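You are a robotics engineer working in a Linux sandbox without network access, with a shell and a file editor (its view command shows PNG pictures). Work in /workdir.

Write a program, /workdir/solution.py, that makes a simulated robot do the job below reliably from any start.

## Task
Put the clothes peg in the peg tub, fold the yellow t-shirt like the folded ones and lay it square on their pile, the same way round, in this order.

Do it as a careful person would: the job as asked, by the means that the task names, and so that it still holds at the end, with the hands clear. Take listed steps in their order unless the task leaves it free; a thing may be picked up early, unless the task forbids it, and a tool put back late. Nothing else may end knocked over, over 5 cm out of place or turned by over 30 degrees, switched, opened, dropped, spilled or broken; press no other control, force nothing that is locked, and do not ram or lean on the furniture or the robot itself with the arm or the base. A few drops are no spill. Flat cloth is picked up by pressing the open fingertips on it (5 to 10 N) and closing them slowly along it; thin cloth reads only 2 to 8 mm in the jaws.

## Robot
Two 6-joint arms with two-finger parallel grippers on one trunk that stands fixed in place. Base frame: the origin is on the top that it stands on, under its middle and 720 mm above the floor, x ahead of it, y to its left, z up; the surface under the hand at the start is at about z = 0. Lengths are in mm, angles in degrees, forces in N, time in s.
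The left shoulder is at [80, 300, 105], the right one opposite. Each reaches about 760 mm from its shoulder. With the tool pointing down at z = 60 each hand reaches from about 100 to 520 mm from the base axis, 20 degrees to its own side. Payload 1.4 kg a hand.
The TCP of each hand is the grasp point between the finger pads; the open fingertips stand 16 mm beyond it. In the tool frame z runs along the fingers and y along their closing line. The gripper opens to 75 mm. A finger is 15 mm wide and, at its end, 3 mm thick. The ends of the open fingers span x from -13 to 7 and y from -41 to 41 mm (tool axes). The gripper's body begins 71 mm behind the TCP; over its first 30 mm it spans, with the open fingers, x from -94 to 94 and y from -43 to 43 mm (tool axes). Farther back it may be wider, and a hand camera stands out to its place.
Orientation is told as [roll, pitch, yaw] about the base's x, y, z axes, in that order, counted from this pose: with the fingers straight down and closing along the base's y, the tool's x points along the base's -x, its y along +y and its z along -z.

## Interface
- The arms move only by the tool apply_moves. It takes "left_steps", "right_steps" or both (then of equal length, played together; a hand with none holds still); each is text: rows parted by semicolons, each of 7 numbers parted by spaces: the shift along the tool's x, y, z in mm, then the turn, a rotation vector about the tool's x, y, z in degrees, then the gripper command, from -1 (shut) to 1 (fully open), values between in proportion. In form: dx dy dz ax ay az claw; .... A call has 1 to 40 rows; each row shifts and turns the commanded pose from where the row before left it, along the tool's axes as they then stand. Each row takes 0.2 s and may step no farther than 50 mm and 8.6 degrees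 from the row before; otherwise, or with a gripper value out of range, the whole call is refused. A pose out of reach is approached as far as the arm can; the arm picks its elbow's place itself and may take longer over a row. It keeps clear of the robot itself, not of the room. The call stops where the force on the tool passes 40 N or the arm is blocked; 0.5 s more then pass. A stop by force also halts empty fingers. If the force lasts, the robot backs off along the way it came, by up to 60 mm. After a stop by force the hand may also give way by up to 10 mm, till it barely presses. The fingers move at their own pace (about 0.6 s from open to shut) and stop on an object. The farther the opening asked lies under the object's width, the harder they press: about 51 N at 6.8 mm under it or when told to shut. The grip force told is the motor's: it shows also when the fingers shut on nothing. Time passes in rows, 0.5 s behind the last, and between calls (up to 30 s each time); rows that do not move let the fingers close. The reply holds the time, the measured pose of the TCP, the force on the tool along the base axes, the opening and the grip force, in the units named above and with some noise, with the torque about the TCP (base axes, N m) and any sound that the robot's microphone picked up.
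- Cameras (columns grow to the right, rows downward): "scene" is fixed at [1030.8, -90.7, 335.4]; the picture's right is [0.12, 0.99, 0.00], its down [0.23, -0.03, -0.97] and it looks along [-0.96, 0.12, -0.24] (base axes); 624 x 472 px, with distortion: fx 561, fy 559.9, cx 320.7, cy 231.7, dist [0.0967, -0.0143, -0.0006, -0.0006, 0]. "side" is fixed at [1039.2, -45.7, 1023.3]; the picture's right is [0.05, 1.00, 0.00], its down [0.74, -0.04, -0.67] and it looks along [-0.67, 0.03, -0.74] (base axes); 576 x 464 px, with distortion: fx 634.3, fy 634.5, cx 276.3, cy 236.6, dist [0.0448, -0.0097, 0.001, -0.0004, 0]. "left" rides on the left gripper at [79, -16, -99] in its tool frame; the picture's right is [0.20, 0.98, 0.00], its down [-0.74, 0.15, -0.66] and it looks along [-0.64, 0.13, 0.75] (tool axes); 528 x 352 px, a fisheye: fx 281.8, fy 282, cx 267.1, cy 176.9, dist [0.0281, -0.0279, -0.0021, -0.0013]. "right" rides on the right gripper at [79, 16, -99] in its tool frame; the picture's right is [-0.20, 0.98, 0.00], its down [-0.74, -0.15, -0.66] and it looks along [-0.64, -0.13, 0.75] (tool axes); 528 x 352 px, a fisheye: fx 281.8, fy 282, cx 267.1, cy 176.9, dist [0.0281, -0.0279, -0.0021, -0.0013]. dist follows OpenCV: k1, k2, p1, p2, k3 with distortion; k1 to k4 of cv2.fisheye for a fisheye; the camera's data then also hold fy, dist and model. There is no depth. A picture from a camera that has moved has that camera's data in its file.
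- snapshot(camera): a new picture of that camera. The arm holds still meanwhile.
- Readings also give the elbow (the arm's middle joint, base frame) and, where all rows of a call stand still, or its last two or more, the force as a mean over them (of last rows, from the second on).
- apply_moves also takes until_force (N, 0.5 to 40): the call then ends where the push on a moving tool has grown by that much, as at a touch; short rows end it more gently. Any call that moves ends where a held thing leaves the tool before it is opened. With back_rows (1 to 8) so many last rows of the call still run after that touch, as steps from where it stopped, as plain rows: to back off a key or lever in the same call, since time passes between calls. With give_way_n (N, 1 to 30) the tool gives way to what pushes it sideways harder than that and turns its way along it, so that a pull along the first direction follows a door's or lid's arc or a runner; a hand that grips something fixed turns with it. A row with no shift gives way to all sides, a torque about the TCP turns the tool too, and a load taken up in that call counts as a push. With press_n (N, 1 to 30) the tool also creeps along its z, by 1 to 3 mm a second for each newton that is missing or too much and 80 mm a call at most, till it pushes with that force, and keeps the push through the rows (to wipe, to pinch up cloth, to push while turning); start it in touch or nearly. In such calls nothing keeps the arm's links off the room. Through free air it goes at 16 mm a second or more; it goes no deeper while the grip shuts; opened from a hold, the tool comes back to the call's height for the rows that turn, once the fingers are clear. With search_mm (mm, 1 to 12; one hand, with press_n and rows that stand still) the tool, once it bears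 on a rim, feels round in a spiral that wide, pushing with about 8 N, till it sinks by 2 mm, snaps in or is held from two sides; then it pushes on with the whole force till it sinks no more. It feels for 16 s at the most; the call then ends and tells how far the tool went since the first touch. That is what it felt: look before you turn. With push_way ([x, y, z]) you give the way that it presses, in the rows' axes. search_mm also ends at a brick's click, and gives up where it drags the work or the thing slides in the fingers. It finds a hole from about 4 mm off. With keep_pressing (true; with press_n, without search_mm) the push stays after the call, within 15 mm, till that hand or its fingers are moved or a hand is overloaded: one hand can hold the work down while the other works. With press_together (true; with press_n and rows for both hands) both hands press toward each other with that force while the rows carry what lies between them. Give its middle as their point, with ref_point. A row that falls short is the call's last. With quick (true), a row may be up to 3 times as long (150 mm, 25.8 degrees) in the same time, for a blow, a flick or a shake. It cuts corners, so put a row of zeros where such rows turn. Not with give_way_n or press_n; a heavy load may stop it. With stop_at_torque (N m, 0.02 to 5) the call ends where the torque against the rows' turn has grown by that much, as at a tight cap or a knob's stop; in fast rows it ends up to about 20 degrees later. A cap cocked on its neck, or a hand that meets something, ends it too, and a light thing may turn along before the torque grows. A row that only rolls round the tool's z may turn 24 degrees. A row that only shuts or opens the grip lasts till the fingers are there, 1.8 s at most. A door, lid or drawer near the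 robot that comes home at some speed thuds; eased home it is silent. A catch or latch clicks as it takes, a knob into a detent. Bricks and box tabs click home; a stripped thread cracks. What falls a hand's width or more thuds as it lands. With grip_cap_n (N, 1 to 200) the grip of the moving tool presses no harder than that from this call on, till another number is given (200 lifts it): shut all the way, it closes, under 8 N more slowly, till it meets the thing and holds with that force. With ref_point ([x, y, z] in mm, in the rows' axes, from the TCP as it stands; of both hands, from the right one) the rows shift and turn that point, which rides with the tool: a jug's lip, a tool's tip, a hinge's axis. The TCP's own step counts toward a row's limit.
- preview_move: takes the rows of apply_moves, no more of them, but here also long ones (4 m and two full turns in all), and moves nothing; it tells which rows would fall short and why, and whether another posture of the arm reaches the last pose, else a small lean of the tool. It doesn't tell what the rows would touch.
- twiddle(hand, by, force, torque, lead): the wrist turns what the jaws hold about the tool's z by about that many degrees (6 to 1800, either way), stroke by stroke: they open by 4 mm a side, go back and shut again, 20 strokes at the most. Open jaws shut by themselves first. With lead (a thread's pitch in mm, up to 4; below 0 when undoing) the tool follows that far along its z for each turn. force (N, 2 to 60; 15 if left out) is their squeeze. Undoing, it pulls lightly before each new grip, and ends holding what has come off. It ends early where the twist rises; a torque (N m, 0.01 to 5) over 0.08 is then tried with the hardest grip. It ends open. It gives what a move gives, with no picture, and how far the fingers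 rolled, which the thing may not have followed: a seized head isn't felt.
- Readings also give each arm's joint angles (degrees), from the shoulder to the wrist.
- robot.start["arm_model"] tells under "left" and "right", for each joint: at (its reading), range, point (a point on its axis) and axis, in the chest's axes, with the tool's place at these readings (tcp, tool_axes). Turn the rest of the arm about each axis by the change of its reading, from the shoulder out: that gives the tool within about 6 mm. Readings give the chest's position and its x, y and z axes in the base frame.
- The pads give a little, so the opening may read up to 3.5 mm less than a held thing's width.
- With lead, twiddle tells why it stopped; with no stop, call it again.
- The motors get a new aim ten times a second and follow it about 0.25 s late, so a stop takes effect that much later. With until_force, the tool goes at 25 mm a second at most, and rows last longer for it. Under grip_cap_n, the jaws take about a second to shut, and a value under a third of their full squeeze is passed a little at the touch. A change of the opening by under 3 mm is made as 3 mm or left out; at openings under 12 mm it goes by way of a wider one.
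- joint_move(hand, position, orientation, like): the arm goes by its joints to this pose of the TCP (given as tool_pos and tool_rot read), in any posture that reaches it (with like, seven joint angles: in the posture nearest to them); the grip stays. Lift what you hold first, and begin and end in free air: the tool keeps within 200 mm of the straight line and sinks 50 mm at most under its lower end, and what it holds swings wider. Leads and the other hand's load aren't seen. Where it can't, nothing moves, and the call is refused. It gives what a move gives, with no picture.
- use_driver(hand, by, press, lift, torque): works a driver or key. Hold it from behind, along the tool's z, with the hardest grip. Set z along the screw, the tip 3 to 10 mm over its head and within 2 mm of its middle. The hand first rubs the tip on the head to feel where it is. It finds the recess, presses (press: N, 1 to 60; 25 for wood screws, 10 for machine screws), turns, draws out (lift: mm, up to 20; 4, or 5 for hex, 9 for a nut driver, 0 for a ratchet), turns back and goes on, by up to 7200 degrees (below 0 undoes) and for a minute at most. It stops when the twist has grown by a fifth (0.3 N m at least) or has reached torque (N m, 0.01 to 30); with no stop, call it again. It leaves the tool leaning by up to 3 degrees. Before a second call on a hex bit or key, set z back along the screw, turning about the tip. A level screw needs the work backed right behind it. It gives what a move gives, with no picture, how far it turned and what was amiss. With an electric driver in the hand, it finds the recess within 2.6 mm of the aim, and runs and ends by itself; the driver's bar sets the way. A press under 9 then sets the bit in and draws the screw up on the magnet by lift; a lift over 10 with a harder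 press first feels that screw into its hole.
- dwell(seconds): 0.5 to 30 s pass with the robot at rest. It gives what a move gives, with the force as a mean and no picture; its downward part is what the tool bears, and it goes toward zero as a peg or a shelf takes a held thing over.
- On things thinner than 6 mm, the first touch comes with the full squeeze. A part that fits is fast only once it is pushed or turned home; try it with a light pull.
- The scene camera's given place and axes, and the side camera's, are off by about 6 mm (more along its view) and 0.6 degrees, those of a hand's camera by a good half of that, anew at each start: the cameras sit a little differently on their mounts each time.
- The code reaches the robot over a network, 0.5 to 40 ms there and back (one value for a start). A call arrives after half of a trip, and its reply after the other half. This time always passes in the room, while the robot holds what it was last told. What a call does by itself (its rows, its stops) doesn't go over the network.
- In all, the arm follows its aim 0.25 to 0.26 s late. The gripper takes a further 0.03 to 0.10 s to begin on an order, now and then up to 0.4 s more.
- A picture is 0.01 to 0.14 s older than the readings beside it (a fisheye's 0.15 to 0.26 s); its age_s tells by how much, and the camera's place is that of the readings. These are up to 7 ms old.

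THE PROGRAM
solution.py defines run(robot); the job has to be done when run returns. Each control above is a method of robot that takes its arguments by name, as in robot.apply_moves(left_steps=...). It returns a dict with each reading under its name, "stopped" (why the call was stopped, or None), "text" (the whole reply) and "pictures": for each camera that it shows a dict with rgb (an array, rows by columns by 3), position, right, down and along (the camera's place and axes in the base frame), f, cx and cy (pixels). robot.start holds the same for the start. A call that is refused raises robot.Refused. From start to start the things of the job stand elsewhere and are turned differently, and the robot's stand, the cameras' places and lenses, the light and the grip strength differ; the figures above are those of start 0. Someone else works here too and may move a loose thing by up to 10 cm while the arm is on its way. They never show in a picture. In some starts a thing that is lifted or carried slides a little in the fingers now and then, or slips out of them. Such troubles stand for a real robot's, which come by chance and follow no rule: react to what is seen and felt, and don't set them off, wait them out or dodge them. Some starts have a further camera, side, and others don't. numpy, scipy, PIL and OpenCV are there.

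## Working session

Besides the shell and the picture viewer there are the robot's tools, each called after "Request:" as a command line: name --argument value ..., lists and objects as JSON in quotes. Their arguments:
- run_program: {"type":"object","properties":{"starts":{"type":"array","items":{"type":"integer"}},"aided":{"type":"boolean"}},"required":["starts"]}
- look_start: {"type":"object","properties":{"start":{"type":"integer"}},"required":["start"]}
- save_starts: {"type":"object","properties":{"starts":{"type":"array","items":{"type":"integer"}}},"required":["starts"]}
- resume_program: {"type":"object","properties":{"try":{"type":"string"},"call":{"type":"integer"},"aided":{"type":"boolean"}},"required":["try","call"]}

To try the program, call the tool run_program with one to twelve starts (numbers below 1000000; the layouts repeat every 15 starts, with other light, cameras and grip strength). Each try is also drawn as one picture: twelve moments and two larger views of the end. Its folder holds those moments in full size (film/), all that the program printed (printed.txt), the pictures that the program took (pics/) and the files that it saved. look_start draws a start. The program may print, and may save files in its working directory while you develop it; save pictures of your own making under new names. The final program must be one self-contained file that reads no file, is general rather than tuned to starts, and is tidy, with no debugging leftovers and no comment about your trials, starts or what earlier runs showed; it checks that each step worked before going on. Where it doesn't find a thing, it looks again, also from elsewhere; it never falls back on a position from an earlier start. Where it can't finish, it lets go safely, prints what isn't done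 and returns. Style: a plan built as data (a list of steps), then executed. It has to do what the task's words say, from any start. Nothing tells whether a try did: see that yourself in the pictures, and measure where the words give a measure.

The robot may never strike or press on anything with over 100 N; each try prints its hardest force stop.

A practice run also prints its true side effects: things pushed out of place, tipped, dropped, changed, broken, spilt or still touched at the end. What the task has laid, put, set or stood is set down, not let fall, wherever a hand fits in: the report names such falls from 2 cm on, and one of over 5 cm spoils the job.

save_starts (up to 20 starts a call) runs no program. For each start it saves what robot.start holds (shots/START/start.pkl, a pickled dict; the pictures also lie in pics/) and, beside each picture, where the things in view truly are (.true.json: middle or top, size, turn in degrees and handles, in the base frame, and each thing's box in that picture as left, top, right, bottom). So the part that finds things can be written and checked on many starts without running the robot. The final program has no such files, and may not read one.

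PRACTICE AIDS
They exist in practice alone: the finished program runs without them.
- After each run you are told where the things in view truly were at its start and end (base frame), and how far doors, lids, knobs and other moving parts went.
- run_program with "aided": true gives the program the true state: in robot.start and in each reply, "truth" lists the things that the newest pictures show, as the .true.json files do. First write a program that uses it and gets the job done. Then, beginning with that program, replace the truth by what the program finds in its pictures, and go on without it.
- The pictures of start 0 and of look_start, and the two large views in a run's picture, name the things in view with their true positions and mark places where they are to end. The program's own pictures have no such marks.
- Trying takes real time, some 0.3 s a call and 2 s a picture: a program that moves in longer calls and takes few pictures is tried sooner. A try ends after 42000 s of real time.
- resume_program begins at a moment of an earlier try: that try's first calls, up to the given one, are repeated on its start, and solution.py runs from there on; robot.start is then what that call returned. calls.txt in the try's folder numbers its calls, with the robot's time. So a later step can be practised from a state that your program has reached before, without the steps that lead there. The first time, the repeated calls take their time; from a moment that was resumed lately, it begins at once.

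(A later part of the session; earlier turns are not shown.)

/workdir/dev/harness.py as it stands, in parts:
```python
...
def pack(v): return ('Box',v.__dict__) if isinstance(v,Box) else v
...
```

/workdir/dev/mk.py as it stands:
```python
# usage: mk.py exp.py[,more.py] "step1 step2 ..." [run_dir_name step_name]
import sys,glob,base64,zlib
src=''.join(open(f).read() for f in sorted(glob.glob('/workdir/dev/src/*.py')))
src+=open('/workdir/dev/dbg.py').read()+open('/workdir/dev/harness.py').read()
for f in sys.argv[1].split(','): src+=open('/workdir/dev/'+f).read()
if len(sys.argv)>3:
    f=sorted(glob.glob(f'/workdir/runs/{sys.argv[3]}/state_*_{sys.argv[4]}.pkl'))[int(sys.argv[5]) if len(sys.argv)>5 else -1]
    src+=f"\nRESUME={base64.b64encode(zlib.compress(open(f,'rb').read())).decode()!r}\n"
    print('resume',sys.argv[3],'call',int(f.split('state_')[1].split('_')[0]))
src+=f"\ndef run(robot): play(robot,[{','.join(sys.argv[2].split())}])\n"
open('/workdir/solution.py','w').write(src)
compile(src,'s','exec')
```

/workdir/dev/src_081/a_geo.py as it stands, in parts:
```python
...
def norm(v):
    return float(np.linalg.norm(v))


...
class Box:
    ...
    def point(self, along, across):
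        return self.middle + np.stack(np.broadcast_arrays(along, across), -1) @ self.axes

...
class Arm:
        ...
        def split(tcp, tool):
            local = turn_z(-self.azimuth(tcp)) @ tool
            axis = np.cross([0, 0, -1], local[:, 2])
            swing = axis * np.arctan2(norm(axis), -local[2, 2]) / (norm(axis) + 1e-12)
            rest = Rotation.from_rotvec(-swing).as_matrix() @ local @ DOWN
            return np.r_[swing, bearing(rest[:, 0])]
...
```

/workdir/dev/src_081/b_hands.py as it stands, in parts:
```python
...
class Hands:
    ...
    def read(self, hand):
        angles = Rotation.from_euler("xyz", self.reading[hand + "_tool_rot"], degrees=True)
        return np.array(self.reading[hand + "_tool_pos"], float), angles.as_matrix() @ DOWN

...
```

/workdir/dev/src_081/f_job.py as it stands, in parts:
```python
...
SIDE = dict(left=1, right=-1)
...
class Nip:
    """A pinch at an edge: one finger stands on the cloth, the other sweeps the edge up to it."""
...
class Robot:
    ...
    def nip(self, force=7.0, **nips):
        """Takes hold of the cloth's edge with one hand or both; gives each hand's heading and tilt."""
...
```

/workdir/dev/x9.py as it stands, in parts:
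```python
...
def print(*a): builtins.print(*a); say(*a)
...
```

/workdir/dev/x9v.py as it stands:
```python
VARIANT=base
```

View /workdir/view/a.png

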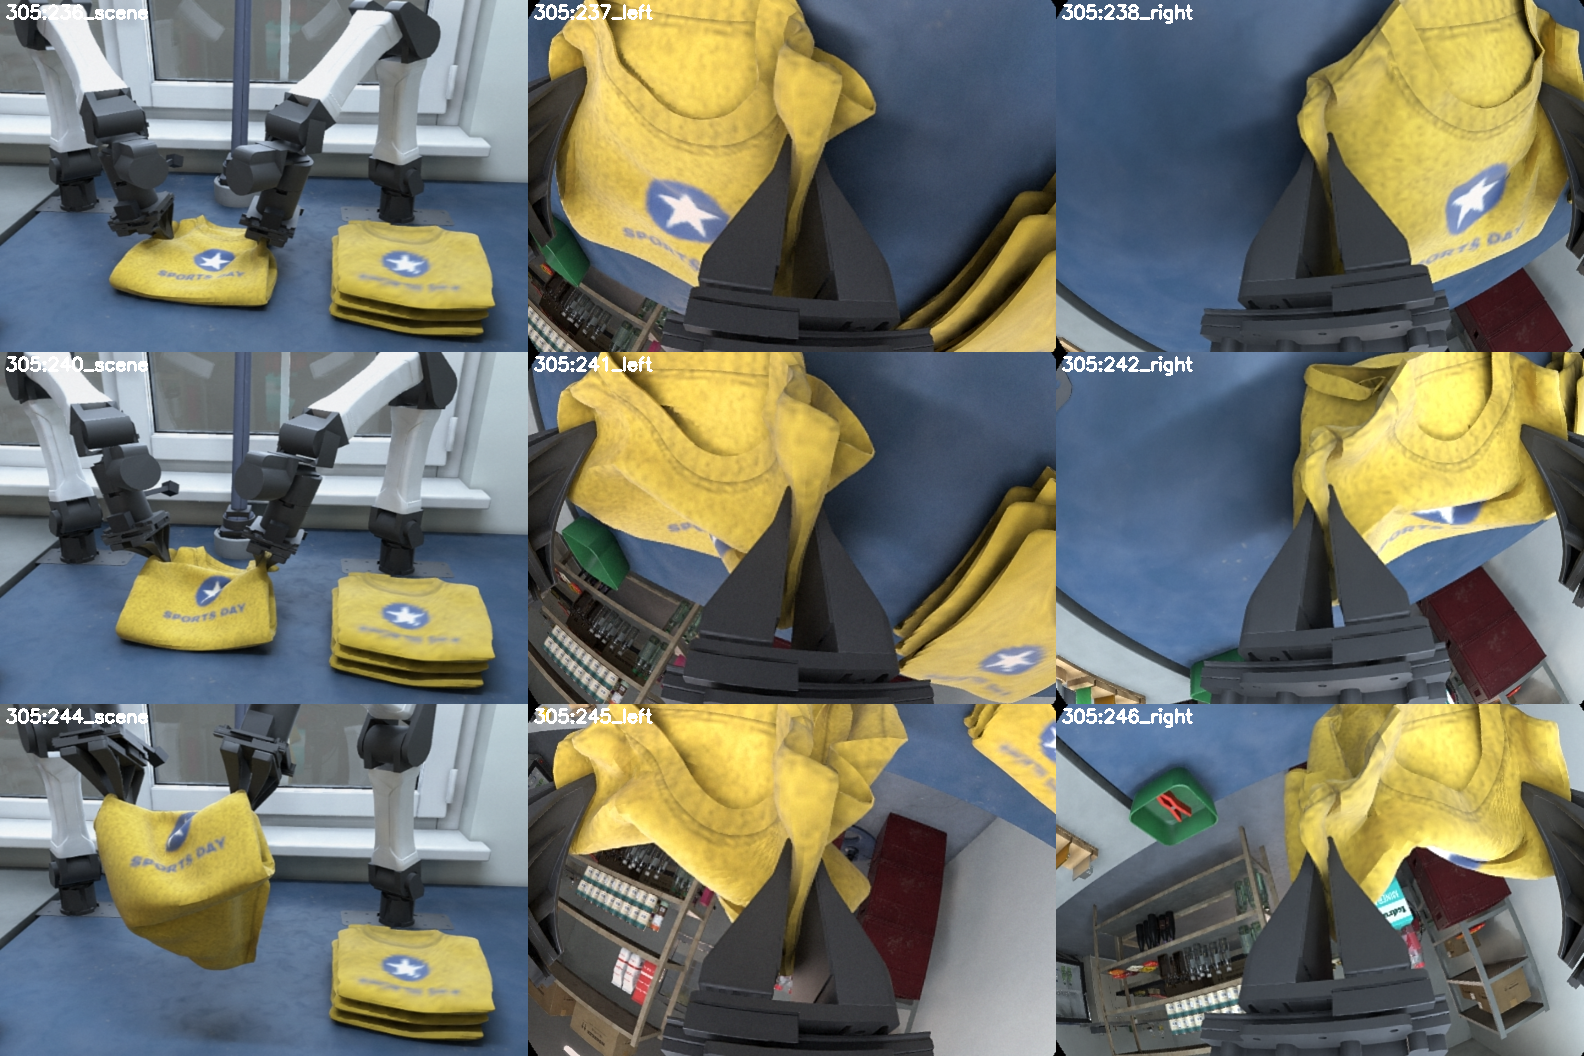

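```bash
cd /workdir; cat >> dev/x9.py <<'EOF'
def fixed(job,mk,pack,at=107,**k):
    held=pack.size[0] / 2 - np.clip(job.under - 45, 145, pack.size[0] - 55)
    job.nip(10.0,**{h:Nip(pack.point(held,s*at),pack.heading-s*90,pack.heading,61,thick=6,swing=12) for h,s in SIDE.items()})
EOF
echo "VARIANT=fixed" > dev/x9v.py; python3 dev/mk.py xarm.py,x9.py,x9v.py "rebuild trial"; cat > dev/fanstat.py <<'EOF'
import re,glob,sys,ast,numpy as np
for d in sorted(glob.glob(f'/workdir/runs/{sys.argv[1]}_start*')):
    L=open(d+'/log.txt').read().split('\n'); out=[]; cur=None
    for l in L:
        if l.startswith('PUSH'):
            a,b=[np.array(ast.literal_eval(x)) for x in re.findall(r'\[.*?\]',l)]; cur=dict(dir=np.degrees(np.arctan2(*(b-a)[::-1])),len=np.linalg.norm(b-a),t=[])
        elif cur and 'push_pile |l' in l:
            m=re.search(r'\|l \[(-?\d+),(-?\d+),(-?\d+)\].* h(-?\d+) t(\d+) lv(-?\d+) F(\[.*?\]) op([\d.]+)',l)
            if int(m[3])<12: cur['t'].append(f'h{m[4]}t{m[5]}z{m[3]}F{m[7]}'+('n' if float(m[8])<5 else ''))
        elif l.startswith('SEEN'):
            s=[np.array(ast.literal_eval(x)) for x in re.findall(r'\[.*?\]',l)[1:]]
            if cur: out.append(f"  dir {cur['dir']:.0f} len {cur['len']:.0f} {' '.join(cur['t'])} top-bottom {(s[2]-s[0]).tolist()} mid {(s[1]-s[0]).tolist()}")
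            cur=None
    print(d[-3:],'L',int(d[-3:])%15); print('\n'.join(out))
EOF
python3 dev/fanstat.py 080 | head -50;  python3 dev/fanstat.py 077 | head -44
```

```text
250 L 10
  dir -95 len 100 h-5t12z-9F[2,5,8]n h-5t14z7F[-2,-7,1]n top-bottom [-2, -18] mid [-9, -11]
  dir -11 len 136 h178t4z-9F[-1,-1,6] h174t17z-5F[1,0,3] top-bottom [-3, -20] mid [-5, -10]
  dir -93 len 224 h83t3z-6F[-6,-11,4] h75t18z-1F[-4,-4,0] top-bottom [-3, -21] mid [-5, -7]
  dir 79 len 194 h-100t17z-3F[2,-5,6] h-92t17z-1F[-5,3,0] top-bottom [0, -17] mid [-3, -5]
  dir 110 len 191 h-98t16z-4F[0,-2,10] h-58t18z1F[-2,-1,1] top-bottom [8, -11] mid [0, -5]
  dir -161 len 89 h26t21z-4F[-8,-9,5] h-2t18z1F[-10,-7,0] top-bottom [2, -9] mid [-2, -5]
256 L 1

260 L 5
  dir -73 len 338 h118t1z1F[-1,4,12] h78t18z1F[-3,-2,0] top-bottom [0, -3] mid [-5, -5]
  dir 106 len 324 h-98t18z-1F[-5,3,7] h-58t17z0F[-4,-1,0] top-bottom [1, 1] mid [-1, -5]
  dir -150 len 30 h27t10z2F[4,7,8] h27t3z6F[8,10,2] top-bottom [1, 1] mid [-1, -5]
262 L 7
  dir 69 len 60 h-112t17z-1F[-1,0,10] h-93t18z1F[-3,2,-1] top-bottom [-2, -7] mid [-6, -7]
  dir -98 len 100 h-8t9z-3F[-3,-1,9]n h-8t17z-1F[-4,-4,0]n top-bottom [-2, -14] mid [-6, -4]
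  dir -94 len 30 h80t6z-1F[2,3,9] h76t18z3F[-3,-3,0] top-bottom [-2, -13] mid [-6, -3]
  dir 82 len 75 h-100t17z-1F[-4,2,9] h-113t18z0F[1,1,0] top-bottom [-3, -1] mid [-5, 1]
265 L 10

267 L 12
  dir -73 len 313 h109t1z-3F[0,7,9] h89t18z1F[-3,-2,-1] top-bottom [3, 4] mid [-4, -6]
  dir 106 len 299 h-84t17z-2F[-4,2,8] h-72t17z0F[-2,1,-1] top-bottom [1, 4] mid [-3, -5]
  dir -171 len 30 h15t6z-2F[6,6,7] h19t10z1F[-10,-10,-2] top-bottom [1, 2] mid [-2, -4]
269 L 14
  dir 93 len 149 h-85t18z1F[0,-2,8] h-89t18z3F[-5,3,0] top-bottom [0, -3] mid [-4, -6]
271 L 1
  dir -79 len 250 h113t7z-10F[0,6,8] h73t17z0F[-8,-4,0] top-bottom [0, -6] mid [-5, -2]
  dir 101 len 236 h-101t17z-5F[0,-2,8] h-66t18z-1F[-4,1,0] top-bottom [2, 1] mid [-2, -5]
  dir -165 len 30 h20t2z-11F[3,4,6] h24t6z-1F[0,1,1] top-bottom [1, -1] mid [-1, -7]
277 L 7
  dir 67 len 60 h-114t17z0F[-3,-1,12] h-94t19z1F[-2,2,-1] top-bottom [-2, -9] mid [-6, -7]
  dir -99 len 100 h-10t6z-1F[-5,-4,8]n h-9t18z2F[-2,-3,0]n top-bottom [-2, -16] mid [-5, -6]
  dir 82 len 61 h-97t17z0F[1,-3,8] h-113t18z1F[0,3,0] top-bottom [-4, -2] mid [-6, 0]
280 L 10

284 L 14
  dir 92 len 165 h-85t17z1F[-1,-1,10] h-89t19z2F[-3,2,1] top-bottom [0, -4] mid [-4, -6]
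  dir -95 len 100 h-5t13z0F[4,2,12]n h-5t18z2F[-2,-2,0]n top-bottom [-1, -14] mid [-4, -4]
  dir -84 len 74 h82t2z0F[-5,-1,8] h94t18z3F[-3,-3,0] top-bottom [4, -5] mid [-4, -4]
295 L 10
  dir -95 len 100 h-5t12z-10F[3,6,9]n h-5t14z6F[-3,-10,0]n top-bottom [-1, -17] mid [-7, -10]
  dir -12 len 135 h178t4z-9F[0,3,8] h174t18z-3F[2,-3,-1] top-bottom [-2, -20] mid [-4, -9]
  dir -92 len 255 h82t3z-6F[-7,-10,3] h79t18z1F[-3,-3,0] top-bottom [-1, -19] mid [-3, -7]
  dir 103 len 372 h-97t17z-1F[0,-3,9] h-73t18z1F[2,2,-2] top-bottom [6, -6] mid [-1, -6]
  dir -178 len 74 h10t5z-4F[1,1,7] h-5t17z1F[-5,-3,0] top-bottom [5, -11] mid [-2, -6]
226 L 1
  dir -79 len 250 h113t5z-1F[1,2,8] h73t17z4F[-2,-2,1] top-bottom [-1, -7] mid [-6, -3]
  dir 101 len 237 h-100t17z0F[-2,0,10] h-65t18z1F[-2,0,-1] top-bottom [1, 1] mid [-3, -5]
  dir -160 len 15 h22t1z-4F[1,1,8] h22t4z1F[-9,-6,-2] top-bottom [1, 0] mid [-2, -6]
  dir -164 len 15 h22t1z-5F[-10,-7,4] h22t4z1F[-5,-3,-2] top-bottom [2, 0] mid [-2, -6]
227 L 2
  dir -21 len 75 h159t17z-10F[1,4,1] h175t17z-1F[0,-1,0] top-bottom [0, -7] mid [-5, -7]
  dir -92 len 224 h82t3z-9F[0,2,7] h77t18z-4F[-3,-4,0] top-bottom [2, -2] mid [-3, -2]
  dir 94 len 225 h-97t17z-5F[-2,-1,8] h-90t16z-5F[5,1,0] top-bottom [2, 0] mid [-2, -3]
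  dir 176 len 59 h-4t3z-3F[5,2,7] h-20t18z2F[-6,-1,-2] top-bottom [3, -3] mid [-3, -1]
228 L 3
  dir -14 len 121 h174t15z-6F[-2,2,8] h174t17z-3F[2,2,0] top-bottom [-2, -6] mid [-7, -7]
  dir -93 len 210 h83t5z-7F[-6,-8,4] h76t18z-1F[-6,-4,0] top-bottom [-1, -8] mid [-6, -5]
  dir 104 len 251 h-100t17z-3F[-1,-1,7] h-68t18z-1F[-2,0,-1] top-bottom [1, 5] mid [-4, -4]
  dir -164 len 59 h17t1z-7F[-8,-6,4] h-2t18z-2F[-8,-4,-1] top-bottom [4, 6] mid [-4, -6]
230 L 5
  dir -74 len 323 h118t4z-9F[-1,-6,4] h78t18z-4F[-4,-3,-1] top-bottom [-1, -2] mid [-5, -1]
  dir 87 len 209 h-97t17z-4F[1,-4,8] h-89t17z-4F[-2,2,0] top-bottom [-1, -1] mid [-5, -3]
  dir -91 len 225 h86t10z-3F[-5,-4,5] h78t17z-2F[-7,-5,0] top-bottom [1, -5] mid [-4, -1]
  dir 86 len 210 h-98t17z-4F[1,-4,9] h-90t17z-2F[-1,1,0] top-bottom [1, -3] mid [-3, -3]
  dir -92 len 210 h83t8z-3F[1,0,8] h75t18z-2F[-3,-2,0] top-bottom [2, -5] mid [-3, 1]
  dir 87 len 210 h-101t17z-5F[-2,1,6] h-93t17z-5F[-1,1,-1] top-bottom [3, -5] mid [-2, -2]
  dir 164 len 15 h-10t6z3F[-11,-5,6] h-6t4z6F[-12,-4,-3] top-bottom [3, -4] mid [-2, -2]
  dir 171 len 120 h-9t2z2F[4,1,10] h7t14z1F[-8,-5,-1] top-bottom [7, 7] mid [-1, -2]
  dir 98 len 61 h-85t16z-10F[2,-1,5] h-65t17z-3F[1,1,2] top-bottom [5, 5] mid [0, 0]
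232 L 7
  dir 67 len 60 h-116t17z-2F[-1,0,9] h-92t18z0F[2,0,2] top-bottom [-1, -7] mid [-6, -8]
  dir -97 len 101 h-7t9z-2F[2,0,13]n h-7t17z0F[-2,-3,1]n top-bottom [-2, -10] mid [-6, -3]
  dir -91 len 45 h82t2z-1F[0,-1,10] h78t18z2F[-3,-2,0] top-bottom [-1, -11] mid [-5, -2]
  dir 82 len 75 h-100t17z-2F[0,-2,7] h-112t17z1F[-1,3,-2] top-bottom [-3, 1] mid [-5, 2]
  dir 147 len 30 h-26t14z0F[2,0,8] h-22t18z2F[-7,1,0] top-bottom [-2, -5] mid [-5, 2]
234 L 9
  dir -109 len 101 h-19t17z1F[4,4,11]n h-19t7z1F[-9,-10,-2]n top-bottom [-7, -21] mid [-6, -2]
  dir -22 len 45 h162t17z-5F[-4,2,7] h171t18z-3F[1,0,0] top-bottom [-5, -25] mid [-5, -6]
  dir -93 len 270 h79t1z1F[-6,-9,7] h79t14z2F[0,-1,3] top-bottom [-7, -13] mid [-9, 0]
  dir 87 len 344 h-98t17z0F[1,-5,8] h-87t19z2F[3,1,0] top-bottom [-5, -9] mid [-9, -2]
  dir 92 len 30 h88t37z4F[-5,-5,21] h77t39z5F[5,3,2] top-bottom [-2, -1] mid [-6, 5]
  dir 169 len 15 h-13t12z7F[9,6,12] h-18t3z6F[-1,-2,0] top-bottom [-2, -1] mid [-6, 6]
235 L 10
  dir -95 len 100 h-5t15z-8F[-1,-5,7]n h-5t14z10F[-3,-8,-1]n top-bottom [-1, -17] mid [-7, -10]
  dir -11 len 135 h179t4z-6F[0,-1,7] h175t17z-2F[2,-2,0] top-bottom [-2, -20] mid [-4, -9]
  dir -92 len 300 h83t1z-5F[-7,-12,4] h76t17z-2F[-3,-2,0] top-bottom [-2, -13] mid [-4, -2]
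  dir 103 len 384 h-100t17z-1F[0,-4,8] h-69t18z4F[-4,0,0] top-bottom [4, -1] mid [-2, -1]
  dir -168 len 75 h12t15z-3F[-5,-5,6] h-4t16z2F[-5,-5,-1] top-bottom [4, -3] mid [-2, -3]
```

Request:
resume_program --try "081_start305" --call 164 --aided true

```text
start 305: the program ran to its end; ended at 258 s after 50 calls; force stops 0; side effects: st pile was pushed out of place; st tee is still touched; picture: runs/087_start305/film.png
truly, at the start (base frame, mm): clothes peg middle [381.0, -64.0, 9.0], turned -85.0 degrees; tub top [251.0, -104.0, 4.0], turned -49.0 degrees; yellow t-shirt middle [300.0, 264.0, 26.0], its own corners (two of the hem, then the upper outer ends) [[357.0, 282.0, 6.0], [326.0, 238.0, 2.0], [294.0, 299.0, 1.0], [287.0, 119.0, 7.0]], the middle of its top edge [256.0, 230.0, 2.0], 20% lying open; price sign middle [363.0, -535.0, 48.0], turned 90.0 degrees; coin plate middle [415.0, -535.0, 38.0], turned 90.0 degrees; parts block middle [383.0, -535.0, 24.0], turned 90.0 degrees; centre rod middle [310.0, -535.0, 70.0], turned 90.0 degrees; peg tub middle [251.0, -104.0, 25.0], turned -49.0 degrees; chute plate middle [475.0, -535.0, 35.0], turned 90.0 degrees; dosing wheel middle [213.0, -535.0, 21.0], turned 90.0 degrees; folded yellow t-shirt middle [211.0, 564.0, 31.0], turned 121.0 degrees; folded yellow t-shirt middle [213.0, 570.0, 52.0], turned 120.0 degrees; folded yellow t-shirt middle [213.0, 572.0, 10.0], turned 118.0 degrees; coin box middle [392.0, -661.0, 51.0], turned 105.0 degrees; domed lid middle [248.0, -665.0, 24.0], turned 90.0 degrees
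truly, at the end (base frame, mm): clothes peg middle [480.0, -303.0, 13.0], turned -180.0 degrees; tub top [480.0, -299.0, 4.0], turned -90.0 degrees; yellow t-shirt middle [365.0, -24.0, 273.0], its own corners (two of the hem, then the upper outer ends) [[313.0, -53.0, 237.0], [340.0, 21.0, 287.0], [359.0, -45.0, 269.0], [381.0, -80.0, 282.0]], the middle of its top edge [289.0, -2.0, 215.0], 15% lying open; folded yellow t-shirt middle [301.0, 279.0, 52.0], turned 83.0 degrees; folded yellow t-shirt middle [296.0, 278.0, 31.0], turned 85.0 degrees; folded yellow t-shirt middle [301.0, 282.0, 10.0], turned 81.0 degrees; peg tub middle [480.0, -299.0, 25.0], turned -90.0 degrees
truly, parts that move: window handle turns from 0 (shut) to 90 (open) degrees: 0 at the start, 0 to 0 on the way, 0 at the end
edges [[-61,118],[-61,-119]]
nipped [[-80,-24,3],[-42,55,6],[-13,-30,11],[24,-53,18],[-121,13,2]] tips [[-58,52,2],[-59,-53,4]] [9.9, 7.0]
55 [[-73,-31,21],[-39,55,56],[-18,-25,31],[20,-52,42],[-111,15,15]] tips [[-55,51,53],[-54,-53,53]] [9.6, 6.7]
hung [[53,-28,237],[74,48,287],[99,-16,269],[123,-49,282],[26,21,216]] tips [[61,49,276],[61,-51,276]] [9.6, 6.7]
```

```bash
cd /workdir && cat dev/src/*.py > solution.py && cmp solution.py dev/plain_081.py; wc -l dev/src/*.py; ls runs | tail -20
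```

```text
   299 dev/src/a_geo.py
   216 dev/src/b_hands.py
   124 dev/src/c_calib.py
   177 dev/src/d_vision.py
   118 dev/src/e_shirt.py
   308 dev/src/f_job.py
   294 dev/src/g_spread.py
   117 dev/src/h_fold.py
   290 dev/src/i_pile.py
    81 dev/src/j_plan.py
  2024 total
080_start280
080_start284
080_start295
081_start300
081_start301
081_start302
081_start303
081_start304
081_start305
081_start306
081_start307
081_start308
081_start309
081_start310
081_start311
082_start250
083_start305
085_start305
086_start305
087_start305
```

```bash
cd /workdir && cat dev/src/i_pile.py
```

```text
# ---------------------------------------------------------------- sliding the pile

SPIN = 87.0  # the mean distance of the pile's weight from its middle
BODY = np.array([[-94, 43, -71], [-94, -43, -71], [-94, 43, -101], [-94, -43, -101], [95, 0, -110]])  # of the gripper
MOTOR = 46.0  # the radius of the wrist's outer motor, and how far out from the tool's axis its middle lies


@dataclass(frozen=True)
class Pusher:
    """A side of the fingers to push with."""
    twist: float  # the tool's heading, counted from the push's
    slope: float  # the tilt at which that side stands upright
    least: float  # the least tilt at which the gripper clears three folded shirts
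    opening: float
    half: float  # from the middle of the fingertips to that side


BROAD = Pusher(180, 14, -24, OPEN, 10), Pusher(0, 34, 0, OPEN, 10)
NARROW = Pusher(90, 14, -24, 0, 3),


def to_walls(job, points):
    """How far points lie from the walls behind the table and on its left."""
    return (job.table.local(points) * [1, -1] + job.table.size / 2).min(-1)


def pushing(job, place, toward, offset, pusher, back=0.0):
    """The fingers behind the pile, their side as upright as the arm and the walls allow."""
    arm, heading, depth = job.hands.arms["left"], place.heading + toward, place.size[toward // 90 % 2] / 2 - 5
    tilts = np.r_[pusher.slope + 4:pusher.least + 0.8 * max(place.top - 62, 0) - 1:-2.0]
    tools = np.array([swung(tool_axes(heading + pusher.twist), heading, tilt) for tilt in tilts])
    behind = depth + pusher.half + back + place.top * np.tan(np.radians(np.maximum(pusher.slope - tilts, 0)))
    tips = np.c_[place.middle + offset * unit(heading + 90) - behind[:, None] * unit(heading), np.zeros(len(tilts))]
    tcps = tips - tools @ TIP
    motors = (tcps - tools @ (arm.hand + [0, 0, 35]))[:, :2] + MOTOR * unit(arm.azimuth(tips[0]))
    room = np.min([to_walls(job, motors) - MOTOR, to_walls(job, tips), *(to_walls(job, tcps + tools @ point) for point in BODY)], 0)
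    fits = (arm.inverse(tcps, tools)[1] > MARGIN + 1) & (room > 10)
    return Way(tips[fits.argmax()], tools[fits.argmax()], pusher.opening) if fits.any() else None


def push_ways(job, places, toward, offset, pushers):
    """The waypoints that push the pile through some places, if the arm gets to all of them."""
    for pusher in pushers:
        ways = [pushing(job, place, toward, offset, pusher, back) for place, back in
                ((places[0], 27), *product(places[1:], [0]), (places[-1], 24))]
        if all(ways):
            return ways
    return None


def misfit(goal, middle, heading):
    """How far a place of the pile lies from a goal; a turn counts by what it does to the pile's rim."""
    return np.hypot(np.linalg.norm(middle - goal.middle, axis=-1), 1.6 * (heading - goal.heading))


def plan_push(job, goal):
    """The steady push that brings the pile nearest to a goal: its waypoints, and where it leaves the pile."""
    pile, column, share = job.pile, job.hands.arms["left"].base, np.linspace(0, 1, 9)[:, None]
    faces = [toward for toward in (0, 90, 180, 270) if any(push_ways(job, [pile], toward, offset, BROAD) for offset in (0, -35, 35))]
    toward, slant, turned, length = (a.ravel() for a in np.meshgrid(faces, np.r_[-8:9:4.0], np.r_[-40:41:4.0], np.r_[15:440:15.0]))
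    offsets = -SPIN ** 2 * np.radians(turned) / length - pile.size[toward // 90 % 2] / 2 * np.tan(np.radians(slant))
    headings = pile.heading + share * turned
    middles = pile.middle + (share * length * np.sinc(share * turned / 360) * unit(toward + slant + (pile.heading + headings) / 2)).transpose(1, 2, 0)
    beyond = [np.abs(((column - middles) * unit(headings.T + 90 * axis).T).sum(-1)) - pile.size[axis] / 2 for axis in (0, 1)]
    clear = np.hypot(*np.maximum(beyond, 0)).min(0) > min(72, pile.outside(column) - 2)
    order = np.argsort(misfit(goal, middles[-1], headings[-1]) ** 2 + (slant / 1.5) ** 2 + (offsets / 4) ** 2)
    for index in order[(clear & (np.abs(offsets) < 46) & (job.table.outside(middles[-1]) < -110))[order]][:500]:
        places = [replace(pile, middle=middle, heading=heading) for middle, heading in zip(middles[:, index], headings[:, index])]
        ways = push_ways(job, places, toward[index], offsets[index], BROAD)
        if ways:
            return ways, places[-1]
    raise Trouble("the left hand can't get behind the pile")


def top_of_pile(job):
    job.go(right=[Way(joints=ASIDE)], **FAST)
    picture = job.view("left", at_height(job.pile.middle, job.pile.top), 380, opening=0)
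    return Cloth([picture], job.table, job.pack, job.pile.top, job.pile.middle)


def see_pile(job):
    """Brings the pile's place up to date by the rim and the print of its top shirt."""
    pile, top = job.pile, top_of_pile(job)
    seen = top.rectangle(pile.heading)
    if top.badge is None or norm(seen.middle - pile.middle) > 230 or np.abs(seen.size - pile.size).max() > 70:
        raise Trouble("the pile of folded t-shirts isn't to be seen")
    job.pile = replace(pile, middle=top.badge - job.badge @ seen.axes, heading=seen.heading)
    if norm(job.pile.middle - pile.middle) > 80:
        see_pile(job)


def push_pile(job, ways, place, gap=3.0):
    """One push with the fingertips just over the table, and a look at where it has left the pile."""
    first, clear = ways[0], ways[-1]

    def above(way, z, xy=None):
        return replace(way, tip=at_height(way.tip if xy is None else xy, z))

    job.go(left=[above(first, 190, job.pile.middle), above(first, 115)], right=[Way(joints=ASIDE), Way()], **FAST)
    job.go(left=[above(first, 65)])
    job.go(left=[above(first, 14), replace(above(first, -1), press=9, rows=2)], fine=True, touching=True, speed=130)
    felt = job.hands.tip("left")[2]
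    if felt > 11:
        raise Trouble("something is in the way of the left hand")
    *through, last = (above(way, gap + felt * share) for way, share in zip(ways, np.linspace(1, 0.4, len(ways))))
    job.pile = replace(place, middle=(job.pile.middle + place.middle) / 2)
    job.go(left=[*through, Way(rows=2), last], fine=True, touching=True, speed=110)
    job.pile = place
    job.go(left=[above(clear, 125), above(clear, 190, (clear.tip[:2] + place.middle) / 2)], **BRISK)
    see_pile(job)


def slide_pile(job, goal, within):
    """Pushes the pile till it stands `within` so many mm of a goal, or no push brings it much nearer."""
    gap = 3.0
    for _ in range(6):
        off = misfit(goal, job.pile.middle, job.pile.heading)
        if off < within:
            return
        ways, place = plan_push(job, goal)
        if misfit(goal, place.middle, place.heading) > off - 10:
            break
        try:
            push_pile(job, ways, place, gap)
        except Trouble as trouble:
            print(f"The pile is pushed anew: {trouble}.")
            gap += 3
            job.recover()
            see_pile(job)
    if misfit(goal, job.pile.middle, job.pile.heading) > 2 * within:
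        raise Trouble("the pile doesn't stand where it should")


def make_way(job):
    """Slides the pile toward the wall, where it would leave the fingers too little room at the spread shirt's sleeve."""
    job.pack = None
    if job.pile.outside(BED.point(*SLEEVE.T)).min() < 40:
        look_at_pile(job, job.pile)
        job.pile_home = job.pile_home or job.pile
        goal = np.array([315, 480 - max(195 - to_walls(job, np.array([315, 480])), 0)])
        slide_pile(job, replace(job.pile, middle=goal, heading=0.0), 18)


def bring_pile(job):
    """Slides the pile off the wall, past the arm's column and up beside the folded shirt, where both hands reach it."""
    see_pile(job)
    job.pile_home = job.pile_home or job.pile
    goal = replace(job.pile, middle=np.array([305, max(job.pack.middle[1] + 275, 240)]), heading=-15.0)
    if job.pile.middle[1] > goal.middle[1] + 80 and not push_ways(job, [job.pile], 270, 0, BROAD):
        places = [replace(job.pile, middle=job.pile.point(0, across)) for across in np.r_[0:-101:-25]]
        ways = push_ways(job, places, 270, 0, NARROW)
        if ways:
            push_pile(job, ways, places[-1])
    y = job.pile.middle[1]
    if y > 400 and job.pile.point(0, 300 - y)[0] < 230:
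        push_pile(job, *plan_push(job, replace(job.pile, middle=np.array([315, y - 30]), heading=-5.0)))
    slide_pile(job, goal, 40)


def put_pile_back(job):
    if job.pile_home:
        see_pile(job)
        slide_pile(job, job.pile_home, 22)


# ---------------------------------------------------------------- on to the pile

PACK_HEIGHT = 18.0
BITE = 54.0  # how far in from its sides the hands take the folded shirt
ALL_LAYERS = 5.0  # mm between the jaws that tell of both halves of the folded shirt


def find_pack(job):
    """The folded shirt's silhouette and its rectangle, as seen from right above."""
    job.go(right=[Way(joints=ASIDE)], **FAST)
    picture = job.view("left", at_height(job.pack.middle, 0), 430, opening=0)
    cloth = Cloth([picture], job.table, job.pile, PACK_HEIGHT)
    job.pack = cloth.rectangle(job.pack.heading)
    return cloth, job.pack


def check_pack(job):
    """The folded shirt has to be of the pile's size and smooth, with nothing sticking out and the print in its place."""
    cloth, pack = find_pack(job)
    if not (215 < pack.size[0] < 262 and 192 < np.ptp(pack.local(cloth.rim)[:, 1]) < 238):
        raise Trouble("the folded t-shirt isn't of the size of those on the pile")
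    if pack.outside(cloth.rim).max() > 15:
        raise Trouble("something sticks out of the folded t-shirt")
    if cloth.badge is None or np.any(np.abs(pack.local(cloth.badge) - [23, -3]) > 20):
        raise Trouble("the folded t-shirt's front doesn't lie square on top")
    if cloth.puckers(pack.heading) > 11.5 + job.packs:  # some light makes a smooth shirt look rougher
        raise Trouble("the folded t-shirt's collar doesn't lie smooth")


def to_fold(job):
    """How far the fold lies from the hands that hold the folded shirt."""
    return job.pack.size[0] / 2 - job.grips[:, 0].mean()


def pack_pair(job, frame, ahead, up, wider=-1.0, **more):
    """Both hands over the table or the pile, `ahead` of where they hold the shirt that lies flat there."""
    raised = min(up / to_fold(job), 1)
    return tuple(way(frame.point(along + ahead, across + side * wider), frame.top + up, frame.heading,
                     25 * raised, -side * (20 - 12 * raised ** 2), **more) for (along, across), side in zip(job.grips, (1, -1)))


def release_pack(job, frame):
    pair = partial(pack_pair, job, frame, 0)
    job.go_both([pair(19, 2)], fine=True, speed=120)
    job.go_both([pair(22, BITE / 2 - 4, opening=BITE - 6, rows=3), pair(28, BITE - 4), pair(105, BITE)], fine=True, speed=130)


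def take_pack(job):
    """Both hands take all layers at the collar's end, and lift that a little."""
    hands, (cloth, pack) = job.hands, find_pack(job)
    if hands.arms["right"].radius(job.pile.point(130, -60)) > 670:
        raise Trouble("the right hand doesn't reach the pile")
    job.go(left=[Way(joints=LOOK)], **FAST)
    job.print_at = BADGE if cloth.badge is None else pack.local(cloth.badge)
    held = pack.point(pack.size[0] / 2 - np.clip(job.under - 45, 145, pack.size[0] - 55), 0)
    job.nip(10.0, **{hand: Nip(cloth.crossing(held, pack.heading + side * 90) - job.deeper[hand] * unit(pack.heading + side * 90),
                               pack.heading - side * 90, pack.heading, BITE, thick=6, swing=12) for hand, side in SIDE.items()})
    job.grips = np.array([pack.local(hands.tip(hand)) for hand in HANDS])
    if min(map(hands.opening, HANDS)) > ALL_LAYERS:
        job.go_both([pack_pair(job, pack, 5, 55)], speed=135)
    if min(map(hands.opening, HANDS)) <= ALL_LAYERS:
        job.deeper[min(HANDS, key=hands.opening)] = 11.0
        release_pack(job, pack)
        raise Trouble("the hands didn't catch all layers of the folded t-shirt")


def lay_on_pile(job):
    """The hands hang the fold over the pile's far edge and draw the shirt on."""
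    length, pile = to_fold(job), replace(job.pile, middle=job.pile.point(0, -1))
    over_table, over_pile = (partial(pack_pair, job, frame) for frame in (job.pack, pile))
    for pairs in ([over_table(0.2 * length, 0.75 * length), over_table(0.7 * length, pile.top + length + 40)],
                  [over_pile(length + 15, length + 40), over_pile(length + 15, length + 40, rows=2)],
                  [over_pile(length + 20, length - 12), over_pile(85, 55), over_pile(14, 52, 1)]):
        job.go_both(pairs, speed=135)
        if min(map(job.hands.opening, HANDS)) < ALL_LAYERS - 0.5:
            raise Trouble("the folded t-shirt has come undone")
    release_pack(job, pile)


def pat_smooth(job):
    """The open fingers press down the sides of the shirt on the pile."""
    pile = job.pile

    def pat(along, up):
        spots = {hand: pile.point(along, side * 88) for hand, side in SIDE.items()}
        return tuple(Way(at_height(xy, pile.top + up), swung(tool_axes(handy(job, hand, xy, pile.heading + 90, 180)),
                                                            pile.heading - SIDE[hand] * 90, 18), 60) for hand, xy in spots.items())

    for along in -5, 70:
        job.go_both([pat(along, 100), pat(along, 70)], **BRISK)
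        job.go_both([pat(along, 10)], fine=True, touching=True, speed=130)
        job.go_both([pat(along, 100)])


def check_pile(job):
    """The shirt has to lie within the pile's edges, square, and with its print where it was before the lay."""
    pile = job.pile = replace(job.pile, top=job.pile_top + PACK_HEIGHT)
    top = top_of_pile(job)
    if top.badge is None or np.any(np.abs(pile.local(top.badge) - job.print_at) > 18):
        raise Trouble("the t-shirt doesn't lie in the middle of the pile")
    job.badge = pile.local(top.badge)
    if pile.outside(top.rim).max() > 27:
        raise Trouble("the t-shirt hangs over the pile's edge")
    if top.puckers(pile.heading) > 19 + job.packs:
        raise Trouble("the t-shirt's collar doesn't lie smooth")


def take_off_pile(job):
    """Lifts a shirt that lies on or against the pile straight up, so as not to drag the others along, and lays it on the table."""
    hands, job.badge = job.hands, BADGE
    pile = job.pile = replace(job.pile, top=job.pile_top)
    pictures, nip = job.overlook(), Nip(pile.point(20, 25), pile.heading - 90, pile.heading, 54, 3, pile.top + 4)
    if any(patch.sum() * CELL ** 2 > 25000 for patch in silhouettes(pictures, job.table, pile, 3.0)[0]):
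        cloth = Cloth(pictures, job.table, pile)
        if pile.outside(cloth.rim).min() > 30:
            return
        nip = corner_nip(job, "left", cloth, cloth.outermost(-90))
    job.go(right=[Way(joints=ASIDE)], **FAST)
    job.nip(left=nip)
    over, goal = hands.tip("left")[:2], np.array([min(330, front(job) - 150), -40])
    path = (over, 200), (over, 350), (over, 520), (goal, 520), (goal + [-30, -50], 250), (goal + [-60, -110], 40)
    job.go(left=[hands.aloft("left", xy, z, hands.heading("left")) for xy, z in path], holding=["left"], **BRISK)
    job.let_go(["left"], opening=45)
```

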